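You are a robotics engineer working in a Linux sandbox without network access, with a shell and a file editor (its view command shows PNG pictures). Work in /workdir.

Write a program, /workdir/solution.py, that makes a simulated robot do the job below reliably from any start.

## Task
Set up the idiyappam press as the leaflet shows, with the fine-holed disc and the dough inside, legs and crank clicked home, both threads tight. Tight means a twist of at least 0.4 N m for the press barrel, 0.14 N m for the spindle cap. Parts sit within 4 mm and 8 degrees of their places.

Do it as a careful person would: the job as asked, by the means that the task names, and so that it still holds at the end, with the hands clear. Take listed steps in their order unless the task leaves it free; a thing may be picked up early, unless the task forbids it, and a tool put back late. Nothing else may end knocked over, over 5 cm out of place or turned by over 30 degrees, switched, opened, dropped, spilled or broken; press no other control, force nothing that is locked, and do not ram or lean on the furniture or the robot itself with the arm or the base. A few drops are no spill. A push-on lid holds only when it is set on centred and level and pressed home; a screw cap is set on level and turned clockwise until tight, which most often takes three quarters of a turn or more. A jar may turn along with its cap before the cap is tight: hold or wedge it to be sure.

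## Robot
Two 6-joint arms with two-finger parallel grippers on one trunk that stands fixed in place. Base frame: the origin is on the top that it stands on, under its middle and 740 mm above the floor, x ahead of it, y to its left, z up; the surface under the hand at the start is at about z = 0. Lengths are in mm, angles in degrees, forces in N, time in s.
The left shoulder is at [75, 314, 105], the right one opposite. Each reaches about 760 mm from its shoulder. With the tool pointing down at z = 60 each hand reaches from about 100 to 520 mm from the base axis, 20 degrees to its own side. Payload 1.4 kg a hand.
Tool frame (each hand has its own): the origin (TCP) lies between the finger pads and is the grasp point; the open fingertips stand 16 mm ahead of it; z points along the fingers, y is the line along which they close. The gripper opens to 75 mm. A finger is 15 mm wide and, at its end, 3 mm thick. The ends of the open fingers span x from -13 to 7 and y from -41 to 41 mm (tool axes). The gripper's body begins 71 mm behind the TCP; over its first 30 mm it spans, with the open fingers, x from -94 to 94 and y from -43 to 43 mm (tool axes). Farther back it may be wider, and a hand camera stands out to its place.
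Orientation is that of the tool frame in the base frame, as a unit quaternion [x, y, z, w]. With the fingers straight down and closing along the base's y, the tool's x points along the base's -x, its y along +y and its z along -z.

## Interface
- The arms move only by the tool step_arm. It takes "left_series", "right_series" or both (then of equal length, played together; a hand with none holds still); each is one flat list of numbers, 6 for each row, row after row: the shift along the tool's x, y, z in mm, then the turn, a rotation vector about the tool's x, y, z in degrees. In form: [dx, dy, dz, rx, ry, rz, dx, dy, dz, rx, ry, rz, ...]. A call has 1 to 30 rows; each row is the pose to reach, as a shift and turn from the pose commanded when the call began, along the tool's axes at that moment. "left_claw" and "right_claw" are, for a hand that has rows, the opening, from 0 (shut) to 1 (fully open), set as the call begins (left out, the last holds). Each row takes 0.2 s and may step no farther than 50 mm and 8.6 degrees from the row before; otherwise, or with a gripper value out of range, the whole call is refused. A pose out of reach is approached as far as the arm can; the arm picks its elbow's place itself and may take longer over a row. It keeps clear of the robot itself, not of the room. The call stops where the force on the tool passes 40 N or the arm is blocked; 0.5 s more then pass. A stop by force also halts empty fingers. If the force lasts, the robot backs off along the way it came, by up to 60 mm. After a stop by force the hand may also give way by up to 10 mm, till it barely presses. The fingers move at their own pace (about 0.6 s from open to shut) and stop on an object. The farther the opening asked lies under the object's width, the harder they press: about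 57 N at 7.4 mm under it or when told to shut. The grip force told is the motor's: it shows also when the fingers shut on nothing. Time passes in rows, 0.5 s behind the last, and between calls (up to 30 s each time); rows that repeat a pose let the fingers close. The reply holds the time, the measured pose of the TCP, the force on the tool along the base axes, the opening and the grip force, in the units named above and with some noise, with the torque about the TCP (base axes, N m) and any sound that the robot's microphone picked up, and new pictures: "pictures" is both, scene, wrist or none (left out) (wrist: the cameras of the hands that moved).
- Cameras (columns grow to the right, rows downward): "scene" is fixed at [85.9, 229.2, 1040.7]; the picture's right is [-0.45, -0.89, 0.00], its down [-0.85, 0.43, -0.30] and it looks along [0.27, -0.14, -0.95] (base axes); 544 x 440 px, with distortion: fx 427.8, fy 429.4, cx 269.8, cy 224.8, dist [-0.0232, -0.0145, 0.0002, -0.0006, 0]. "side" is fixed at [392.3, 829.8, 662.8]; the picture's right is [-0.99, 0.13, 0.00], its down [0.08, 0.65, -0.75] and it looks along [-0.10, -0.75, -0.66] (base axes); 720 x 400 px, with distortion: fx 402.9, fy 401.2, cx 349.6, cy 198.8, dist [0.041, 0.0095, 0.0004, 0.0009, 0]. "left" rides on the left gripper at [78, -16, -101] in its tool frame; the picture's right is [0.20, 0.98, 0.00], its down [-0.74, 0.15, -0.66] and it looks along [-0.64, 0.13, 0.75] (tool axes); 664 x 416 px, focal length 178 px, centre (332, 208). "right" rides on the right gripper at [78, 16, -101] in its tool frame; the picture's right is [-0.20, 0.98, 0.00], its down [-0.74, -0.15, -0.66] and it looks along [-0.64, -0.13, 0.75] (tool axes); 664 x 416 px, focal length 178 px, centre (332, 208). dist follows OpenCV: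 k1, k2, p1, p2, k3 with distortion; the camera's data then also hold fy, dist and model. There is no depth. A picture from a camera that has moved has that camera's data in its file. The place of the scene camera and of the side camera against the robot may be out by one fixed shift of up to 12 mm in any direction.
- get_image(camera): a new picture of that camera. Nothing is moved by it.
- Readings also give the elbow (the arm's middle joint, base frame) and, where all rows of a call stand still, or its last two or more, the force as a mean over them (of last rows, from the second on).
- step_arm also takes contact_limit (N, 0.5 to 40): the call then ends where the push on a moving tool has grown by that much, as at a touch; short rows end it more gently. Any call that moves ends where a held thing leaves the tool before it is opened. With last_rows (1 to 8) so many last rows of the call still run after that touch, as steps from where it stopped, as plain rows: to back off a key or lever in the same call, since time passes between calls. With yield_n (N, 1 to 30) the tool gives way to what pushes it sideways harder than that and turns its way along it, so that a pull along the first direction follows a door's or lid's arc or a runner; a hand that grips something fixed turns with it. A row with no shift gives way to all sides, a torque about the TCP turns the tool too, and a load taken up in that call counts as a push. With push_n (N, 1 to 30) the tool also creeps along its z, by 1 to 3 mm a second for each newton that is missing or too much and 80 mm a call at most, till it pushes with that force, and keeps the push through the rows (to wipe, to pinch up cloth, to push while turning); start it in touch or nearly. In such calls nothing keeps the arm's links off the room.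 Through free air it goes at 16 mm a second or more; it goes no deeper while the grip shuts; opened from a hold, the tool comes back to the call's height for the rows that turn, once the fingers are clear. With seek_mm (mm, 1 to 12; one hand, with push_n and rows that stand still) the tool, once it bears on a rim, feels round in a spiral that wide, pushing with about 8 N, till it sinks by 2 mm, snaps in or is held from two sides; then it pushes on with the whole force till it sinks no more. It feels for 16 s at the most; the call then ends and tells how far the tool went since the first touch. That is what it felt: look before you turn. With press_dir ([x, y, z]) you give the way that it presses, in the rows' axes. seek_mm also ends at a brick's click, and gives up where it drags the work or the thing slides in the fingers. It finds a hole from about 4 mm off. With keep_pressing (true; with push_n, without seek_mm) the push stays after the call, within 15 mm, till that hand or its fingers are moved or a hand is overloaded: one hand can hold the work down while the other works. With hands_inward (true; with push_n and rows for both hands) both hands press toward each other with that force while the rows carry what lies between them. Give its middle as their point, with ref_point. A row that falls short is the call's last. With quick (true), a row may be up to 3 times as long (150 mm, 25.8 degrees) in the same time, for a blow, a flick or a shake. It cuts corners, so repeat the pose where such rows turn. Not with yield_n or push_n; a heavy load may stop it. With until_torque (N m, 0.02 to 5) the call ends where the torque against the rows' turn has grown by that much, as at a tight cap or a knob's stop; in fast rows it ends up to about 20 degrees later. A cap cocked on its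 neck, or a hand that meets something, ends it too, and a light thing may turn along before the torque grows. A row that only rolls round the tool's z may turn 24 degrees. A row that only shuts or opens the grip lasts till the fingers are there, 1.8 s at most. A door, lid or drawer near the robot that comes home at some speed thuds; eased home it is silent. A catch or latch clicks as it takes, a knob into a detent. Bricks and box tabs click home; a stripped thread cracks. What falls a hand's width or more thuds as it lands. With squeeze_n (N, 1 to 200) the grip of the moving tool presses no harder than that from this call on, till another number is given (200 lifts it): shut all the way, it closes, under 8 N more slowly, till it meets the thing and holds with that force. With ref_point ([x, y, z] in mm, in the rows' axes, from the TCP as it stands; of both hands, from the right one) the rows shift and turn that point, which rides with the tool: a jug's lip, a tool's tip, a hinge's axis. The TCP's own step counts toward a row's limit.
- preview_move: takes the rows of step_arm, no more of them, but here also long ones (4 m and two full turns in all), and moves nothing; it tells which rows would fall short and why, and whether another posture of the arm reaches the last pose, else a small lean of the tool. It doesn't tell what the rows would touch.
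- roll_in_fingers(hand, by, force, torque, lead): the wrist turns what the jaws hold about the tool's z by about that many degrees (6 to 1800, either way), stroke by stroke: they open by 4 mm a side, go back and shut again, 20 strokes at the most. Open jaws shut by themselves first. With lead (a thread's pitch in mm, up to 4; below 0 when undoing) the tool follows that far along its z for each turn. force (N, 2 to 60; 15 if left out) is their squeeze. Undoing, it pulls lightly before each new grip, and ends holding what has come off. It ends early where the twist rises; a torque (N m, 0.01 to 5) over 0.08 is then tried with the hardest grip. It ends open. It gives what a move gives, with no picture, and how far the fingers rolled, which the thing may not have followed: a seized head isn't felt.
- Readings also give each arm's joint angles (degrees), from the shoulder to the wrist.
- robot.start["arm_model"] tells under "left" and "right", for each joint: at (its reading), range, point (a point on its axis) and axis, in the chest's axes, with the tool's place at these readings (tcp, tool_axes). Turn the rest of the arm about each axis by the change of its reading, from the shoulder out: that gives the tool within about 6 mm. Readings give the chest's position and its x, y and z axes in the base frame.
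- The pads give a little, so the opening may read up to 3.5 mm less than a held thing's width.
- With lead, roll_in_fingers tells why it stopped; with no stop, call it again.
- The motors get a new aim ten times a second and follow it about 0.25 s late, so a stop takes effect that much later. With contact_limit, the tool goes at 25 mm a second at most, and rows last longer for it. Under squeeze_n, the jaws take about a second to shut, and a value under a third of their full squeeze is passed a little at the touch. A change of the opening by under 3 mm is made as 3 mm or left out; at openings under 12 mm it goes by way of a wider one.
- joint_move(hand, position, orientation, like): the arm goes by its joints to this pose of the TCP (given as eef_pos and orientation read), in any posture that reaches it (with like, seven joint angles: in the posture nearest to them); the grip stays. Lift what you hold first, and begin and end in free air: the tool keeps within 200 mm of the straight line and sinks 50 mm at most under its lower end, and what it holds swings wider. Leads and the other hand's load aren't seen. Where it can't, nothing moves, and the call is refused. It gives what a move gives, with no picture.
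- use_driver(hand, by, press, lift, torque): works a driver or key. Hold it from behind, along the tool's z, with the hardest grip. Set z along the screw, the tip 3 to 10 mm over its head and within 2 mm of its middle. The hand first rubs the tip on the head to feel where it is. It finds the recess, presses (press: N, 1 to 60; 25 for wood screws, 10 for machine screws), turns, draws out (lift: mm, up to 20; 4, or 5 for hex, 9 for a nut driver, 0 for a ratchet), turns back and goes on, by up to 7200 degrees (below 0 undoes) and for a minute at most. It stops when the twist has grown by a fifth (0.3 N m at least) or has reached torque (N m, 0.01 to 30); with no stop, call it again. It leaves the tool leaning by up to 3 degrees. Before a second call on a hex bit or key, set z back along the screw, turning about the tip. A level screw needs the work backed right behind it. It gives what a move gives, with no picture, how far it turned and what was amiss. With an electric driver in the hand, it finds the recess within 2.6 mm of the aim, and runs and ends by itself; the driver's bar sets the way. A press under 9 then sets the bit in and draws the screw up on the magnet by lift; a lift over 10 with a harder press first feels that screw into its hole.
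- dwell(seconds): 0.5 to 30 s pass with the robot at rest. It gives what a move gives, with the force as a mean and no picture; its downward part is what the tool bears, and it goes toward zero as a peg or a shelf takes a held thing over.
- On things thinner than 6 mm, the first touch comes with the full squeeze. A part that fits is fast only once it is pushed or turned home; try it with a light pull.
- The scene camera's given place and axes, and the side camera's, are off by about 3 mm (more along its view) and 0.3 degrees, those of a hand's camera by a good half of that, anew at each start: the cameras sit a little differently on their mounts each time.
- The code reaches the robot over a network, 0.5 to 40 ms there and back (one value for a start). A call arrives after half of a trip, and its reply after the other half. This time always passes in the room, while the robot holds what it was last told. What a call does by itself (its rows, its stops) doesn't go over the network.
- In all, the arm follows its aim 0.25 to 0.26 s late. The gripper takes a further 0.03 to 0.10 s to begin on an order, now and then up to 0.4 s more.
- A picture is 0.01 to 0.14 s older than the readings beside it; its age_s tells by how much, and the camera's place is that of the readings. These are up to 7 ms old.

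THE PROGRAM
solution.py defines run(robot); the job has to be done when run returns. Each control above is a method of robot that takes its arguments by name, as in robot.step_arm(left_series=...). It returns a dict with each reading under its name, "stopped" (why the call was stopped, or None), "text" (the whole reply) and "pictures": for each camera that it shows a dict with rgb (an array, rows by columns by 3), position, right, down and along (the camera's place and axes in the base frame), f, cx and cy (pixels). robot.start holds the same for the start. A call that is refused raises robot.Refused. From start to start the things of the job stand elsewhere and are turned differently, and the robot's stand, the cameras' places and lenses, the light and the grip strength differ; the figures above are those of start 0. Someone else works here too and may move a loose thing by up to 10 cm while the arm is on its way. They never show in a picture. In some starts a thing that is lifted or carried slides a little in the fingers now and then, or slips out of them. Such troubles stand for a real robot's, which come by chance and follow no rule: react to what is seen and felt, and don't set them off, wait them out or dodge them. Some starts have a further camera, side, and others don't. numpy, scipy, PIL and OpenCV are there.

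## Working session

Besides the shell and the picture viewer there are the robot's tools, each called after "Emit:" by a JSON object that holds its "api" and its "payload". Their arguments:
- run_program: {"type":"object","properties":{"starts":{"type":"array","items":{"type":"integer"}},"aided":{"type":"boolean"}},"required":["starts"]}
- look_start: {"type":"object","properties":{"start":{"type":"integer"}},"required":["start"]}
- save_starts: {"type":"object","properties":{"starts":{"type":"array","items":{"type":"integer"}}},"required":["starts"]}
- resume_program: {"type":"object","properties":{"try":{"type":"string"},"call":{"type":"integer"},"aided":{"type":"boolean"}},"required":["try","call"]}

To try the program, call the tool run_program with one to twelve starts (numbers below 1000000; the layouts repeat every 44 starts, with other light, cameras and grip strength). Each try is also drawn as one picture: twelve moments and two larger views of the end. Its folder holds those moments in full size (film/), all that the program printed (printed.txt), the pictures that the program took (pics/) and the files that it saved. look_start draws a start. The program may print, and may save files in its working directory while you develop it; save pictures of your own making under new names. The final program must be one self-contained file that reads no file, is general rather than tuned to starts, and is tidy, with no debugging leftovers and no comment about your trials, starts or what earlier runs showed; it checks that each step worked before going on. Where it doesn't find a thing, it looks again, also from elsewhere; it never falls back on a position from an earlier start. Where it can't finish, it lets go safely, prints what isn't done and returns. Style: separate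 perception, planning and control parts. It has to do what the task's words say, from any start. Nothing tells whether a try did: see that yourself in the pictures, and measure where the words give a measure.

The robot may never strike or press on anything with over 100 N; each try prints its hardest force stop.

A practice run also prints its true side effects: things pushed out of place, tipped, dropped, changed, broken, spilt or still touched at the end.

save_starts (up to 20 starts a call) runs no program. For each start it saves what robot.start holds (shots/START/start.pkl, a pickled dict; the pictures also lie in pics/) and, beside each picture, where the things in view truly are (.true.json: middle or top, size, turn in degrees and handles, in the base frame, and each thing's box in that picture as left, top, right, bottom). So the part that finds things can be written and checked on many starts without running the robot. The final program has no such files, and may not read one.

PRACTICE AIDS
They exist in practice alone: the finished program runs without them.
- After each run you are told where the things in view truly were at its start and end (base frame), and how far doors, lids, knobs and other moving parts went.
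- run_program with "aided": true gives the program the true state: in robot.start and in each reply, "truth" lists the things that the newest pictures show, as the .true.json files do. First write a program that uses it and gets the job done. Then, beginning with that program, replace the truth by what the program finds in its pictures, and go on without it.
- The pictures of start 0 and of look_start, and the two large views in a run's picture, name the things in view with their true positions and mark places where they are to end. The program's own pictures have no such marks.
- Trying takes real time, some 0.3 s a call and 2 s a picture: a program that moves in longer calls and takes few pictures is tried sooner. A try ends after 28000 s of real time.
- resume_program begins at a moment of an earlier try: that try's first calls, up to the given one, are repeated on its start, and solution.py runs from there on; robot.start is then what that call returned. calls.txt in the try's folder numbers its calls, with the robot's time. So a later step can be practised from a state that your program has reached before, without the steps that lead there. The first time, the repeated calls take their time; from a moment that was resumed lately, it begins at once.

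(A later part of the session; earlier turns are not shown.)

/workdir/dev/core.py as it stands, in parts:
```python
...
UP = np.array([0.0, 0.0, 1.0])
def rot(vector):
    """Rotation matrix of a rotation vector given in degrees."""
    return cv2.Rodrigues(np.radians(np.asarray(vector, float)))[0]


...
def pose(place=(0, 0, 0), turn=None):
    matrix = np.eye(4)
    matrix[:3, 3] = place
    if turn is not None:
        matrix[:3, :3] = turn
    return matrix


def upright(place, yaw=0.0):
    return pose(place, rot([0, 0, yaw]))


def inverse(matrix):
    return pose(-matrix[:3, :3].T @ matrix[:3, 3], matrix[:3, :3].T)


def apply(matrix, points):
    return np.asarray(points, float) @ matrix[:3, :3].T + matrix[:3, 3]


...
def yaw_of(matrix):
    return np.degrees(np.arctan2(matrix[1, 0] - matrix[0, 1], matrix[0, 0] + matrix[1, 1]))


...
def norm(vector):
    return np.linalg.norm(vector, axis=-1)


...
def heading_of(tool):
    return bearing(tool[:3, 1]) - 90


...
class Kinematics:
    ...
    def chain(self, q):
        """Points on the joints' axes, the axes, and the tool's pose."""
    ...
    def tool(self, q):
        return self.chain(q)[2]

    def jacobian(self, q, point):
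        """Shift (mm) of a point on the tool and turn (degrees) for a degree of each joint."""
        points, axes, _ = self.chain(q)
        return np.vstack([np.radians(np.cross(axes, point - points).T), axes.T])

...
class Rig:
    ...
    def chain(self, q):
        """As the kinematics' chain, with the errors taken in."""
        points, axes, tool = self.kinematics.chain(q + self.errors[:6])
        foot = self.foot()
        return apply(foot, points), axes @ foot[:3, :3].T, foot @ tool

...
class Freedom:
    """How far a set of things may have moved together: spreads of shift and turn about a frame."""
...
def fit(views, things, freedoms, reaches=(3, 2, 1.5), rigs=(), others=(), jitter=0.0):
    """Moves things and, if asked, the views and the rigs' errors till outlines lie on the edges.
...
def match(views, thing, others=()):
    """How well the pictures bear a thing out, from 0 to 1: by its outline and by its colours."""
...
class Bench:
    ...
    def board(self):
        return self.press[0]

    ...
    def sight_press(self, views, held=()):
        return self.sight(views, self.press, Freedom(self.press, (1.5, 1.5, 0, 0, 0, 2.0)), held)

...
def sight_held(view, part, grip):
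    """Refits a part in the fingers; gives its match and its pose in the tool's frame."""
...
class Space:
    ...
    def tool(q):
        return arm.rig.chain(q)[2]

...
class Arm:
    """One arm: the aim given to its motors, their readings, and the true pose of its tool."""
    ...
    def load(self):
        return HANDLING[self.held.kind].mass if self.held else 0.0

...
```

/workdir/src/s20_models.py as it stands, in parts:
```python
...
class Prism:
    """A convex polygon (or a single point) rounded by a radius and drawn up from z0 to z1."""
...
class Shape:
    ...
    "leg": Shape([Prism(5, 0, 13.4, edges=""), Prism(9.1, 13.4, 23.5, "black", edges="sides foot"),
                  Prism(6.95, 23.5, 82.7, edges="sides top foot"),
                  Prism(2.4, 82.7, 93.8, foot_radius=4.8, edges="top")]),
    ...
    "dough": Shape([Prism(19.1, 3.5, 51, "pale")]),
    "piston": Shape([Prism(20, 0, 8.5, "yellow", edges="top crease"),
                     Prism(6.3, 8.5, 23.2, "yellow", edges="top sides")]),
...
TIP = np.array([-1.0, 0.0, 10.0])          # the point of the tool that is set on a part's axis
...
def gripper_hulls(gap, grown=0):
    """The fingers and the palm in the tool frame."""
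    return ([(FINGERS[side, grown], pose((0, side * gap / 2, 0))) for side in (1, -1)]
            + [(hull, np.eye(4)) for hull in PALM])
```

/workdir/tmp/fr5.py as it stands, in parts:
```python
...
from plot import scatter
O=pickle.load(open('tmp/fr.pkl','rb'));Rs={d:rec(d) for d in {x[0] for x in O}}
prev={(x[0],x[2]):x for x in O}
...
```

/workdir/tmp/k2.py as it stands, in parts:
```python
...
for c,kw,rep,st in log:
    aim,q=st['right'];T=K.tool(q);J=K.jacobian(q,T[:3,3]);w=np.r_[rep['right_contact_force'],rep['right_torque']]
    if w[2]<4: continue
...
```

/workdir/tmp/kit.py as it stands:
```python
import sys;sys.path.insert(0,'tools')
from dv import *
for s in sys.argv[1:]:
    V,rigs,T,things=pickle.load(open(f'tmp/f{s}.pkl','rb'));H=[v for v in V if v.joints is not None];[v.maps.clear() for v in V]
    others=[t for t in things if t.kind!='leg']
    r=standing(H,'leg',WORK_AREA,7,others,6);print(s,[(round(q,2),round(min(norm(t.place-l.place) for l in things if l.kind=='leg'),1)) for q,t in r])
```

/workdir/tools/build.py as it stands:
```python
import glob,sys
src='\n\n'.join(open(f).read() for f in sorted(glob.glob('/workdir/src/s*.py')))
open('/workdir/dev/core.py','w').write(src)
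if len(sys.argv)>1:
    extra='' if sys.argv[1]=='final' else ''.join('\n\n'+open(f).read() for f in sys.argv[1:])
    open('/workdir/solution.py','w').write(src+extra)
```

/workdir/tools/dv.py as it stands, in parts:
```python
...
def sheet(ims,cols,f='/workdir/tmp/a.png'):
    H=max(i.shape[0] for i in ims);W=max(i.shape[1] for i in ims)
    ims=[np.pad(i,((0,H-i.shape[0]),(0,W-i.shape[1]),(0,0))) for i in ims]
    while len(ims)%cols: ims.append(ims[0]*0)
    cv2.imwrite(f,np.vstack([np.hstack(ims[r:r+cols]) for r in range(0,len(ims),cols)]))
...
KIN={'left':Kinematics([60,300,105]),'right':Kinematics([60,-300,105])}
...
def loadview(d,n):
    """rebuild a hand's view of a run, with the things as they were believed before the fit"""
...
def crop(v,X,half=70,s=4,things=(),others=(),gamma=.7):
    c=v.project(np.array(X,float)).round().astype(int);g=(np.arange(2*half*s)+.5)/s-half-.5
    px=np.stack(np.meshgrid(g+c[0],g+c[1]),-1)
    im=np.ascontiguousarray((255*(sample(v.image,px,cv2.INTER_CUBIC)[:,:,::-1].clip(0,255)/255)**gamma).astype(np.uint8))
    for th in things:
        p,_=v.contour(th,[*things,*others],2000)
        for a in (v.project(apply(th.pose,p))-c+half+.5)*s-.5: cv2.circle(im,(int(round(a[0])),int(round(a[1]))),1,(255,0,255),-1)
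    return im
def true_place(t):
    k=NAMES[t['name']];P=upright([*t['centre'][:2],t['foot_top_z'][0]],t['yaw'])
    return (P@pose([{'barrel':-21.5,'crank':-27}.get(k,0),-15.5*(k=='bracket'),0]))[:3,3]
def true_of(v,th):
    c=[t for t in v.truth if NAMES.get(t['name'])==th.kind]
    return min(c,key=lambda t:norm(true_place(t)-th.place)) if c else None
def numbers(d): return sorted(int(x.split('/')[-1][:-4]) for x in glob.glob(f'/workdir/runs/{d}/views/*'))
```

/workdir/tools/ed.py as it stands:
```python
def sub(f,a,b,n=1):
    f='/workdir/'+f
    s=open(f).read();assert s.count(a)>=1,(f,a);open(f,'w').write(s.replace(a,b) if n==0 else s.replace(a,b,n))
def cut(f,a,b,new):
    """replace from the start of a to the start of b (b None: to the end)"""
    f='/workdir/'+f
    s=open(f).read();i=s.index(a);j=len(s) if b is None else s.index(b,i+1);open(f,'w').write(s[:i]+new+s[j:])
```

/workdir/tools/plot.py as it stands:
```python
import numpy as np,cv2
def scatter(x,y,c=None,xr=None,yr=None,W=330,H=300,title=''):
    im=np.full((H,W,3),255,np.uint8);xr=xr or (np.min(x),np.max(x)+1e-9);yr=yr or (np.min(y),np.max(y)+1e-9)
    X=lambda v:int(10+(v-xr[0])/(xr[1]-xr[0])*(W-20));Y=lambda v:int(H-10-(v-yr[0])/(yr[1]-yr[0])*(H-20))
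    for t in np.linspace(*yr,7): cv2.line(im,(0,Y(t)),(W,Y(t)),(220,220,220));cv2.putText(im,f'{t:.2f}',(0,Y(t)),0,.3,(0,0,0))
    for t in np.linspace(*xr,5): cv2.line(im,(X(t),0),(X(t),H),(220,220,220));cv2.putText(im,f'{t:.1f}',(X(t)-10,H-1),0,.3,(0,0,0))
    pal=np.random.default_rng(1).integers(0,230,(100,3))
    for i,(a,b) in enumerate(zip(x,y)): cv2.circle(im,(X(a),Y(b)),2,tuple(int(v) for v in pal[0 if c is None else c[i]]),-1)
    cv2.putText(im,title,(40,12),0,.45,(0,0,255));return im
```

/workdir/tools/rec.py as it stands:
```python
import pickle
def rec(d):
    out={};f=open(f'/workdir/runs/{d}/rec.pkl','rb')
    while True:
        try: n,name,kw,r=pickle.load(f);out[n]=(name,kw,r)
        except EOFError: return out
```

View /workdir/tmp/a.png

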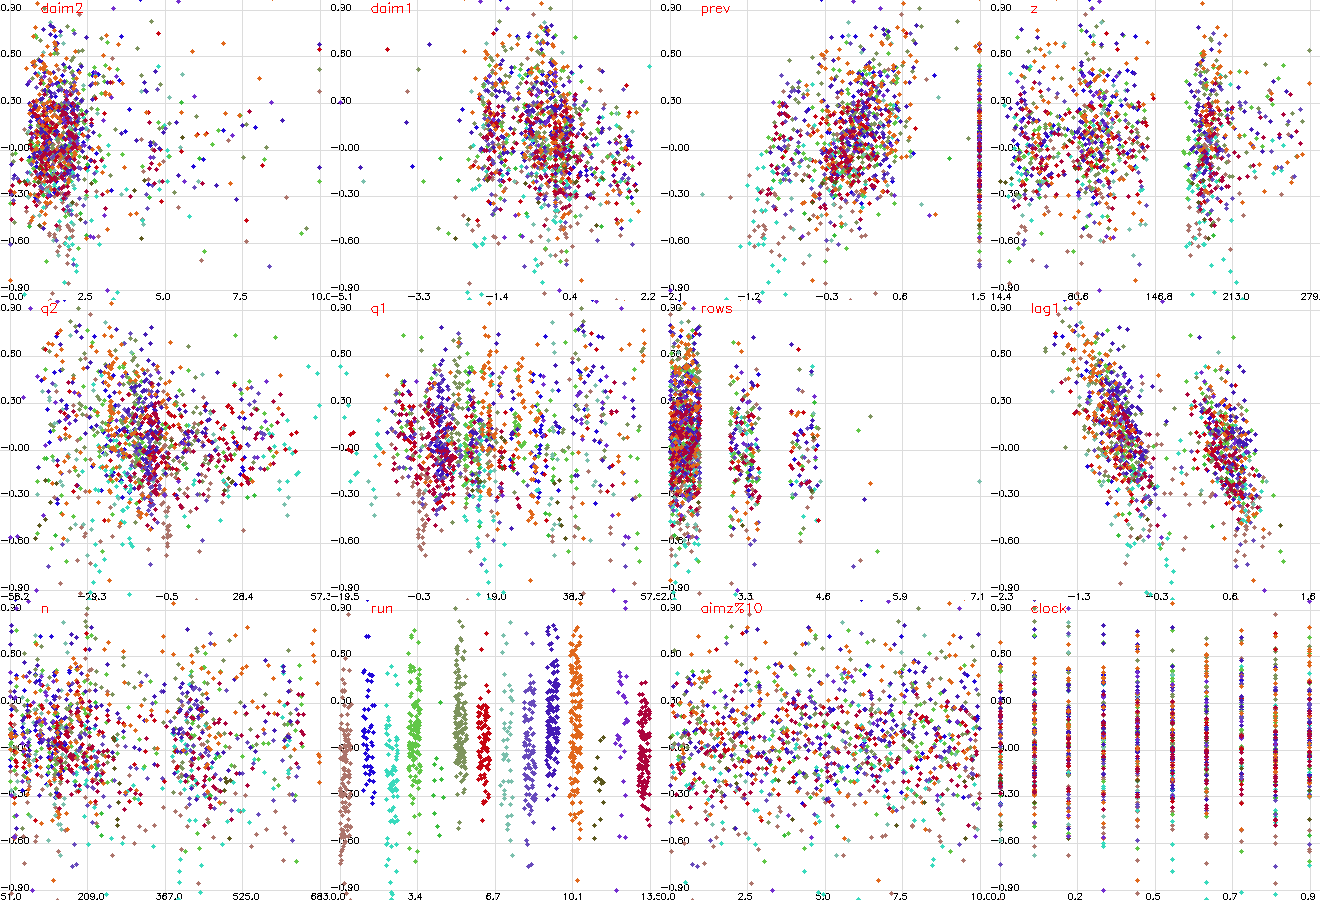

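```bash
cd /workdir && export OMP_NUM_THREADS=1 && cat > tmp/fr6.py <<'EOF'
import sys;sys.path.insert(0,'tools')
from dv import *
from rec import rec
from plot import scatter
O=pickle.load(open('tmp/fr.pkl','rb'));Rs={d:rec(d) for d in {x[0] for x in O}}
o=[x for x in O if x[8]==0];ids=sorted({x[:2] for x in o});c=np.array([ids.index(x[:2]) for x in o])
T=[]
for x in o:
    r=Rs[x[0]][x[2]][2];P,A,tool=KIN[x[1]].chain(x[7])
    T.append(-(np.cross(A,tool[:3,3]-P)@r[x[1]+'_contact_force']/1000+A@r[x[1]+'_torque'])/Arm.STIFFNESS)
T=np.array(T);L=np.array([x[4] for x in o]);M=np.array([x[3] for x in o]);G=np.array([x[5] for x in o])
sheet([scatter(L[:,j].clip(-1.5,1.5),T[:,j],c,title=f'j{j} torque-lag vs lag') for j in range(4)]+[scatter(M[:,j].clip(-3,3),T[:,j],c,title=f'j{j} torque-lag vs move') for j in range(4)]+[scatter(G[:,j],T[:,j],c,title=f'j{j} torque-lag vs g') for j in range(4)],4)
EOF
python tmp/fr6.py
```

```text
(no output)
```

View /workdir/tmp/a.png

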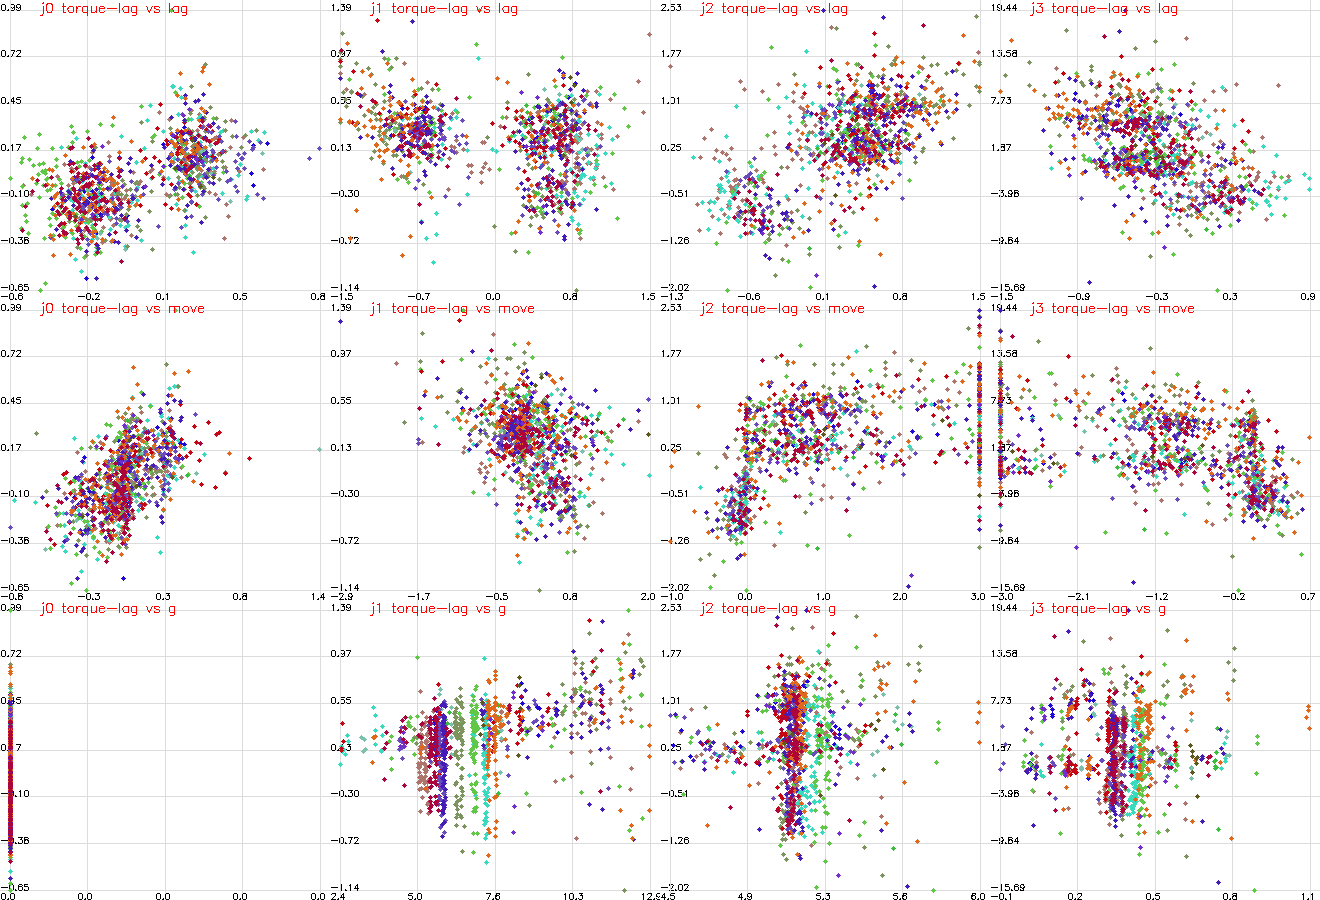

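```bash
cd /workdir && export OMP_NUM_THREADS=1 && cat > tmp/fr7.py <<'EOF'
import sys;sys.path.insert(0,'tools')
from dv import *
O=pickle.load(open('tmp/fr.pkl','rb'))
mv,lag,g,da=(np.array([x[i] for x in O]) for i in(3,4,5,6))
way=np.sign(mv);ok=(abs(mv)>.12)&(abs(lag)<1.8)
C=[]
for j in range(6):
    m=ok[:,j];A=np.c_[way[:,j],way[:,j]*abs(g[:,j]),g[:,j],np.ones(len(g))];
    if j!=1: A[:,1:3]=0
    c=np.linalg.lstsq(A[m],lag[m,j],rcond=None)[0];C.append(A@c);print(j,m.sum(),c.round(3),(lag[m,j]-(A@c)[m]).std().round(3))
C=np.array(C).T
J=np.array([KIN[x[1]].jacobian(x[7],KIN[x[1]].tool(x[7])[:3,3])[:3] for x in O])
for name,base in (('old',way*Arm.FRICTION),('new',C)):
  for reset in (1,0):
   for shared in (0,1):
    s=''
    for gain in (0,.1,.2,.35,.5,.7):
        S={};E=[];last=None
        for i,x in enumerate(O):
            L=S.setdefault(x[:2],np.zeros((2,6)))
            if reset and (last is None or x[2]>last+2 or x[2]<last): L[:]=0
            last=x[2];side=((way[i]>0)*(1-shared)).astype(int),np.arange(6)
            e=(lag[i]-base[i]-L[side])*ok[i];L[side]=(L[side]+gain*e).clip(-.7,.7);E.append(J[i]@e)
        E=np.array(E);s+=f' {gain}:{np.sqrt((E[:,:2]**2).sum(1).mean()):.2f}/{E[:,2].std():.2f}'
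    print(name,'reset',reset,'shared',shared,s)
EOF
python tmp/fr7.py
```

```text
0 791 [0.24 0.   0.   0.03] 0.135
1 1195 [ 0.31  0.05 -0.01  0.05] 0.281
2 1429 [0.43 0.   0.   0.01] 0.377
3 1427 [ 0.34  0.    0.   -0.11] 0.312
4 286 [ 0.3   0.    0.   -0.01] 0.251
5 306 [0.25 0.   0.   0.  ] 0.24
old reset 1 shared 0  0:1.14/1.89 0.1:1.07/1.82 0.2:1.02/1.78 0.35:0.98/1.76 0.5:0.97/1.76 0.7:0.96/1.79
old reset 1 shared 1  0:1.14/1.89 0.1:1.06/1.83 0.2:1.02/1.79 0.35:0.99/1.78 0.5:0.98/1.79 0.7:0.99/1.83
old reset 0 shared 0  0:1.14/1.89 0.1:0.94/1.67 0.2:0.93/1.65 0.35:0.94/1.68 0.5:0.96/1.71 0.7:1.00/1.77
old reset 0 shared 1  0:1.14/1.89 0.1:0.96/1.72 0.2:0.97/1.71 0.35:0.99/1.74 0.5:1.02/1.78 0.7:1.06/1.85
new reset 1 shared 0  0:1.07/1.70 0.1:1.01/1.67 0.2:0.98/1.66 0.35:0.95/1.66 0.5:0.93/1.68 0.7:0.94/1.72
new reset 1 shared 1  0:1.07/1.70 0.1:1.01/1.67 0.2:0.97/1.66 0.35:0.94/1.67 0.5:0.94/1.68 0.7:0.96/1.72
new reset 0 shared 0  0:1.07/1.70 0.1:0.93/1.61 0.2:0.92/1.61 0.35:0.94/1.64 0.5:0.96/1.67 0.7:1.00/1.74
new reset 0 shared 1  0:1.07/1.70 0.1:0.93/1.60 0.2:0.94/1.62 0.35:0.96/1.66 0.5:0.99/1.69 0.7:1.04/1.74
```

```bash
cd /workdir && export OMP_NUM_THREADS=1 && cat > tmp/held2.py <<'EOF'
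import sys;sys.path.insert(0,'tools')
from dv import *
rng=np.random.default_rng(0)
def refit(v,p,grip,sink,swing,spread,reaches):
    frame=upright(apply(v.tool,TIP),heading_of(v.tool))
    p.pose=frame@pose((0,0,-sink),rot([0,swing,0]))@inverse(frame)@v.tool@grip
    fit([v],[p],[Freedom([p],spread,frame)],reaches);return match([v],p),inverse(v.tool)@p.pose
def both(v,p,grip):
    tight=(1.5,.7,1,3,3,2) if p.kind=='dish' else (.6,.3,.5,.4,1,.5)
    loose=(2,.7,2,3,3,3) if p.kind=='dish' else (1.2,.3,1.5,.4,2,2.5)
    a=refit(v,p,grip,0,0,tight,(2.5,2,1.5))
    b=max((refit(v,p,grip,s,w,loose,(4,2.5,1.5)) for s in (1,4,7) for w in (-5,0,5)),key=lambda e:e[0])
    return a,b
rows={}
for d in sys.argv[1:]:
    cnt=0
    for n in numbers(d)[20:]:
        s=pickle.load(open(f'runs/{d}/views/{n}.pkl','rb'))
        if not s['held']: cnt=0;continue
        cnt+=1
        if cnt>2: continue
        v=loadview(d,n);p=v.held
        if v.bench.sight_press([v],[p])<.45: continue
        t=true_of(v,p);tb=true_of(v,v.bench.board)
        if not t or not tb: continue
        off=v.bench.board.place-true_place(tb);R=rot([0,0,heading_of(v.tool)])
        mid=np.array((0,0,47*(p.kind=='leg')))
        def err(g): return R.T@(apply(v.tool@g,mid)-mid-off-true_place(t))
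        t0=time.time();a,b=both(v,p,v.grip);dt=time.time()-t0
        frame=pose(TIP,v.tool[:3,:3].T@R)
        M=pose((rng.normal()*.7,0,rng.uniform(2,7)),rot([0,rng.uniform(-6,6),rng.normal()*1.5]));g=frame@M@inverse(frame)@v.grip
        a2,b2=both(v,p,g)
        rows.setdefault(p.kind,[]).append((d,n,a[0],b[0],err(a[1]),err(b[1]),a2[0],b2[0],(inverse(v.tool@a[1])@v.tool@b[1])[:3,3],(inverse(v.tool@a[1])@v.tool@b2[1])[:3,3],dt))
pickle.dump(rows,open(f'tmp/held_{sys.argv[1]}.pkl','wb'))
EOF
(python tmp/held2.py 023_start{0,1,4,5} & python tmp/held2.py 023_start{6,7,8,9}; wait); cat > tmp/held3.py <<'EOF'
import pickle,numpy as np
np.set_printoptions(precision=2,suppress=True,linewidth=200)
rows={}
for f in ('023_start0','023_start6'):
    for k,A in pickle.load(open(f'tmp/held_{f}.pkl','rb')).items(): rows.setdefault(k,[]).extend(A)
for k,A in rows.items():
    c=lambda i:np.array([a[i] for a in A])
    print(k,len(A),'dt',c(10).mean().round(2),'q tight',np.percentile(c(2),[0,50]),'gain',np.percentile(c(3)-c(2),[50,90,100]),'| slid: q tight',np.percentile(c(6),[50,100]),'gain',np.percentile(c(7)-c(6),[0,10,50]))
    print('   err tight',c(4).mean(0),c(4).std(0),'loose',c(5).mean(0),c(5).std(0),'foot loose-tight',c(8).std(0),'slid',np.percentile(np.linalg.norm(c(9)[:,:2],axis=1),[50,90,100]),np.percentile(abs(c(9)[:,2]),[50,100]))
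    print('   big',[(a[0][-1],a[1],round(a[2],2),round(a[3],2),a[4],a[5]) for a in A if a[3]-a[2]>.06][:4])
EOF
python tmp/held3.py
```

```text
leg 48 dt 0.13 q tight [0.32 0.46] gain [0.01 0.03 0.05] | slid: q tight [0.38 0.53] gain [0.   0.03 0.08]
   err tight [-0.09  0.03  0.06] [0.53 0.42 0.44] loose [ 0.77  0.18 -2.33] [0.81 0.43 1.46] foot loose-tight [0.64 0.56 1.33] slid [1.29 1.84 2.68] [1.23 3.88]
   big []
dish 18 dt 0.11 q tight [0.43 0.67] gain [0.02 0.21 0.26] | slid: q tight [0.38 0.53] gain [0.13 0.23 0.32]
   err tight [ 0.18 -0.43  1.17] [0.7  1.09 1.4 ] loose [ 0.37 -0.4   0.71] [0.53 1.1  1.22] foot loose-tight [0.58 0.4  0.66] slid [0.6  0.99 1.37] [0.41 2.6 ]
   big [('6', 137, 0.55, 0.7, array([-0.16, -2.09, -0.85]), array([-0.68, -0.77,  0.37])), ('6', 140, 0.57, 0.69, array([-1.09, -1.56,  1.01]), array([-0.67, -1.42,  0.85])), ('7', 137, 0.55, 0.69, array([ 0.98, -0.73,  5.62]), array([ 0.69, -1.27,  4.4 ])), ('8', 137, 0.5, 0.71, array([-0.01, -0.27,  1.7 ]), array([0.29, 0.18, 0.8 ]))]
bracket 16 dt 0.24 q tight [0.47 0.62] gain [0.   0.06 0.14] | slid: q tight [0.28 0.49] gain [0.14 0.19 0.34]
   err tight [0.05 0.05 1.18] [0.58 0.28 0.72] loose [0.23 0.09 0.97] [0.52 0.26 0.64] foot loose-tight [0.2  0.27 0.29] slid [0.08 0.56 0.69] [0.12 0.71]
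   big [('6', 171, 0.51, 0.63, array([-0.84, -0.17,  2.04]), array([0.02, 0.14, 1.2 ])), ('6', 174, 0.47, 0.61, array([-0.68, -0.24,  2.24]), array([0.42, 0.  , 1.23]))]
disc 14 dt 0.1 q tight [0.59 0.71] gain [0.02 0.05 0.09] | slid: q tight [0.37 0.74] gain [0.04 0.05 0.36]
   err tight [0.11 0.15 0.11] [0.97 0.34 0.67] loose [ 0.26  0.1  -0.87] [1.1  0.43 0.6 ] foot loose-tight [0.4  0.58 0.62] slid [0.51 1.07 1.37] [0.51 1.75]
   big [('4', 197, 0.62, 0.71, array([-0.44,  0.13,  1.15]), array([-0.18, -0.37, -0.64]))]
barrel 14 dt 0.17 q tight [0.52 0.62] gain [0.01 0.04 0.05] | slid: q tight [0.34 0.57] gain [0.03 0.16 0.24]
   err tight [0.51 0.12 0.95] [0.58 0.5  0.56] loose [0.7  0.11 0.99] [0.69 0.52 0.56] foot loose-tight [0.3  0.51 0.09] slid [0.22 0.68 0.93] [0.11 0.27]
   big []
dough 13 dt 0.11 q tight [0.26 0.35] gain [0.05 0.08 0.09] | slid: q tight [0.24 0.34] gain [0.02 0.06 0.13]
   err tight [0.7  0.44 0.69] [0.6  0.56 0.75] loose [-0.25  0.37 -2.96] [6.28 0.57 2.75] foot loose-tight [5.23 3.35 2.96] slid [0.99 6.15 7.58] [0.34 3.96]
   big [('1', 396, 0.3, 0.39, array([0.93, 0.03, 0.28]), array([-7.29, -0.3 , -3.31])), ('7', 395, 0.34, 0.41, array([0.32, 0.35, 0.79]), array([-6.18,  0.17, -3.27])), ('8', 449, 0.41, 0.47, array([0.38, 1.2 , 2.45]), array([ 6.72,  1.17, -5.3 ])), ('8', 452, 0.35, 0.43, array([0.96, 1.46, 2.08]), array([-6.43,  1.08, -3.93]))]
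piston 12 dt 0.11 q tight [0.63 0.68] gain [0.01 0.04 0.05] | slid: q tight [0.31 0.66] gain [0.03 0.05 0.36]
   err tight [0.5  0.41 0.54] [0.7  0.51 0.45] loose [0.93 0.4  0.52] [0.68 0.49 0.51] foot loose-tight [0.38 0.38 0.15] slid [0.31 0.4  0.42] [0.11 0.5 ]
   big []
cap 12 dt 0.19 q tight [0.56 0.63] gain [0.01 0.02 0.02] | slid: q tight [0.36 0.49] gain [0.16 0.16 0.31]
   err tight [0.03 0.08 1.08] [0.86 0.61 0.58] loose [0.46 0.08 0.96] [0.8  0.63 0.58] foot loose-tight [0.24 0.15 0.06] slid [0.36 0.71 0.89] [0.11 0.24]
   big []
crank 12 dt 0.15 q tight [0.38 0.52] gain [0.01 0.03 0.04] | slid: q tight [0.28 0.49] gain [0.09 0.13 0.28]
   err tight [0.25 0.27 1.54] [0.46 0.28 0.51] loose [0.22 0.27 0.59] [0.63 0.28 1.87] foot loose-tight [0.35 0.47 2.15] slid [0.38 1.29 2.02] [0.24 1.24]
   big []
```

```bash
cd /workdir && export OMP_NUM_THREADS=1 && cat > tmp/v1.py <<'EOF'
import sys;sys.path.insert(0,'tools')
from dv import *
rows=pickle.load(open('tmp/held_023_start0.pkl','rb'))
ims=[]
for k,i,h in (('leg',0,40),('leg',13,40),('dough',2,30),('crank',0,10)):
    d,n=rows[k][i][:2];v=loadview(d,n);p=v.held
    v.bench.sight_press([v],[p]);q,g=sight_held(v,p,v.grip)
    ims.append(crop(v,apply(p.pose,h*UP),55,3,[p]));ims.append(crop(v,apply(p.pose,h*UP),55,3,[]))
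sheet(ims,4)
EOF
python tmp/v1.py
```

```text
(no output)
```

View /workdir/tmp/a.png

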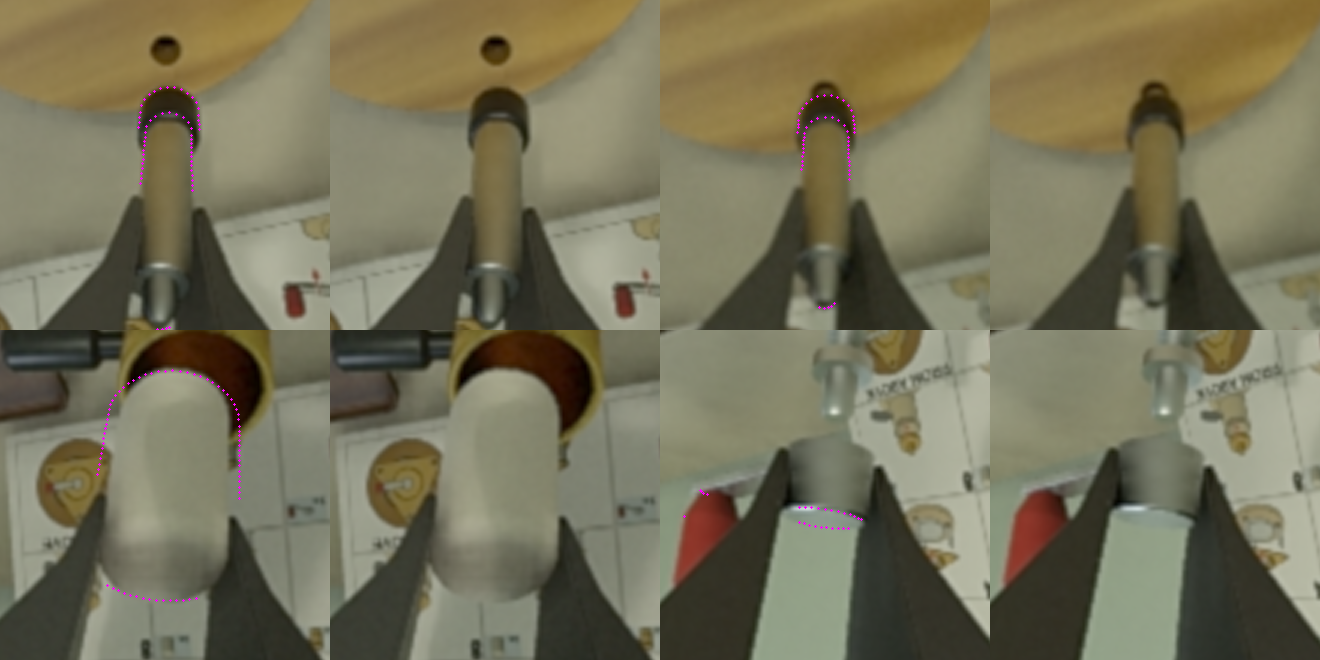

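```bash
cd /workdir && export OMP_NUM_THREADS=1 && python - <<'EOF'
import sys;sys.path.insert(0,'tools')
from ed import *
f='src/s20_models.py'
sub(f,'Prism(6.95, 23.5, 82.7, edges="sides top foot")','Prism(6.95, 23.5, 82.7, edges="sides top crease")')
sub(f,'''    "piston": Shape([Prism(20''','''    "squeezed dough": Shape([Prism(15.5, 3.5, 51, "pale", [(3.6, 0), (-3.6, 0)])]),
    "piston": Shape([Prism(20''')
sub('tmp/held2.py','''        v=loadview(d,n);p=v.held
        if v.bench.sight_press([v],[p])<.45: continue
        t=true_of(v,p);tb=true_of(v,v.bench.board)
''','''        v=loadview(d,n);p=v.held
        if v.bench.sight_press([v],[p])<.45: continue
        t=true_of(v,p);tb=true_of(v,v.bench.board);v.own_hulls=gripper_hulls(v.gap+2)
        if p.kind=='dough': p.kind='squeezed dough';v.grip=v.grip@upright((0,0,0),heading_of(v.tool)-yaw_of(v.tool@v.grip))
''')
EOF
python tools/build.py; (python tmp/held2.py 023_start{0,1,4,5} & python tmp/held2.py 023_start{6,7,8,9}; wait); python tmp/held3.py | grep -v big; python tmp/kit.py 0 8 13;python tmp/thr.py 022_start{0,1,2,3,4,5} | grep '^leg'
cat > tmp/v1.py <<'EOF'
import sys;sys.path.insert(0,'tools')
from dv import *
rows=pickle.load(open('tmp/held_023_start0.pkl','rb'))
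ims=[]
for k,i,h in (('leg',0,40),('leg',13,40),('squeezed dough',2,30),('crank',0,10)):
    d,n=rows[k][i][:2];v=loadview(d,n);p=v.held
    v.bench.sight_press([v],[p]);v.own_hulls=gripper_hulls(v.gap+2)
    if p.kind=='dough': p.kind='squeezed dough';v.grip=v.grip@upright((0,0,0),heading_of(v.tool)-yaw_of(v.tool@v.grip))
    q,g=sight_held(v,p,v.grip)
    ims.append(crop(v,apply(p.pose,h*UP),62,4,[p]))
sheet(ims,2)
EOF
python tmp/v1.py
```

```text
leg 48 dt 0.13 q tight [0.3  0.45] gain [0.01 0.02 0.07] | slid: q tight [0.37 0.5 ] gain [0.01 0.05 0.09]
   err tight [-0.07 -0.01  0.04] [0.52 0.4  0.45] loose [ 0.58  0.09 -1.22] [0.69 0.42 1.31] foot loose-tight [0.91 0.46 1.2 ] slid [0.27 1.07 3.3 ] [0.5 5.1]
dish 18 dt 0.11 q tight [0.44 0.66] gain [0.03 0.2  0.24] | slid: q tight [0.37 0.46] gain [0.2  0.24 0.31]
   err tight [ 0.3  -0.62  0.94] [0.72 1.1  1.19] loose [ 0.59 -0.55  0.48] [0.53 1.29 1.21] foot loose-tight [0.54 0.38 0.4 ] slid [0.62 0.92 1.46] [0.3  1.81]
bracket 16 dt 0.24 q tight [0.47 0.61] gain [0.   0.07 0.13] | slid: q tight [0.28 0.48] gain [0.13 0.2  0.33]
   err tight [0.05 0.04 1.18] [0.56 0.28 0.72] loose [0.24 0.07 0.94] [0.48 0.26 0.61] foot loose-tight [0.19 0.28 0.33] slid [0.1  0.32 0.64] [0.13 0.7 ]
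disc 14 dt 0.1 q tight [0.56 0.66] gain [0.02 0.07 0.13] | slid: q tight [0.36 0.67] gain [0.09 0.11 0.34]
   err tight [ 0.31  0.1  -0.06] [0.89 0.36 0.61] loose [ 0.67  0.07 -0.97] [0.99 0.47 0.58] foot loose-tight [0.43 0.63 0.64] slid [0.42 1.17 1.33] [0.42 1.58]
barrel 14 dt 0.16 q tight [0.49 0.61] gain [0.01 0.02 0.03] | slid: q tight [0.34 0.57] gain [0.03 0.16 0.22]
   err tight [0.46 0.1  0.91] [0.56 0.49 0.54] loose [0.86 0.09 0.91] [0.75 0.54 0.55] foot loose-tight [0.44 0.62 0.1 ] slid [0.35 0.9  1.54] [0.09 0.2 ]
squeezed dough 13 dt 0.11 q tight [0.54 0.56] gain [0.01 0.04 0.06] | slid: q tight [0.4  0.58] gain [0.04 0.05 0.2 ]
   err tight [0.24 0.34 0.77] [0.84 0.42 0.88] loose [0.38 0.3  0.8 ] [1.18 0.36 1.08] foot loose-tight [0.65 0.13 0.37] slid [0.38 1.15 1.38] [0.52 1.4 ]
piston 12 dt 0.12 q tight [0.54 0.67] gain [0.   0.01 0.03] | slid: q tight [0.26 0.66] gain [0.02 0.04 0.35]
   err tight [0.47 0.4  0.6 ] [0.74 0.5  0.38] loose [0.78 0.4  0.44] [0.92 0.49 0.45] foot loose-tight [0.43 0.18 0.17] slid [0.3  0.82 0.86] [0.13 0.34]
cap 12 dt 0.18 q tight [0.53 0.62] gain [0.01 0.02 0.02] | slid: q tight [0.35 0.45] gain [0.17 0.18 0.31]
   err tight [-0.02  0.07  1.01] [0.9  0.63 0.59] loose [0.41 0.08 0.91] [0.78 0.64 0.59] foot loose-tight [0.29 0.19 0.05] slid [0.46 0.68 1.2 ] [0.11 0.17]
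crank 12 dt 0.16 q tight [0.46 0.58] gain [0.   0.01 0.02] | slid: q tight [0.3  0.45] gain [0.1  0.16 0.29]
   err tight [0.31 0.25 1.52] [0.5  0.25 0.52] loose [0.25 0.25 0.96] [0.95 0.25 1.21] foot loose-tight [0.29 0.61 1.54] slid [0.51 0.73 0.88] [0.23 0.69]
0 [(0.68, np.float64(0.2)), (0.65, np.float64(0.0)), (0.64, np.float64(0.2)), (0.32, np.float64(13.6)), (0.26, np.float64(18.4)), (0.22, np.float64(14.6))]
8 [(0.62, np.float64(0.2)), (0.61, np.float64(0.1)), (0.57, np.float64(0.1)), (0.32, np.float64(17.5)), (0.3, np.float64(21.5)), (0.29, np.float64(15.7))]
13 [(0.6, np.float64(0.1)), (0.59, np.float64(0.1)), (0.57, np.float64(0.0)), (0.21, np.float64(20.9)), (0.21, np.float64(20.9)), (0.17, np.float64(397.2))]
leg 28 true min/med 0.43 0.59 false 50/90/max [0.1  0.22 0.29]
```

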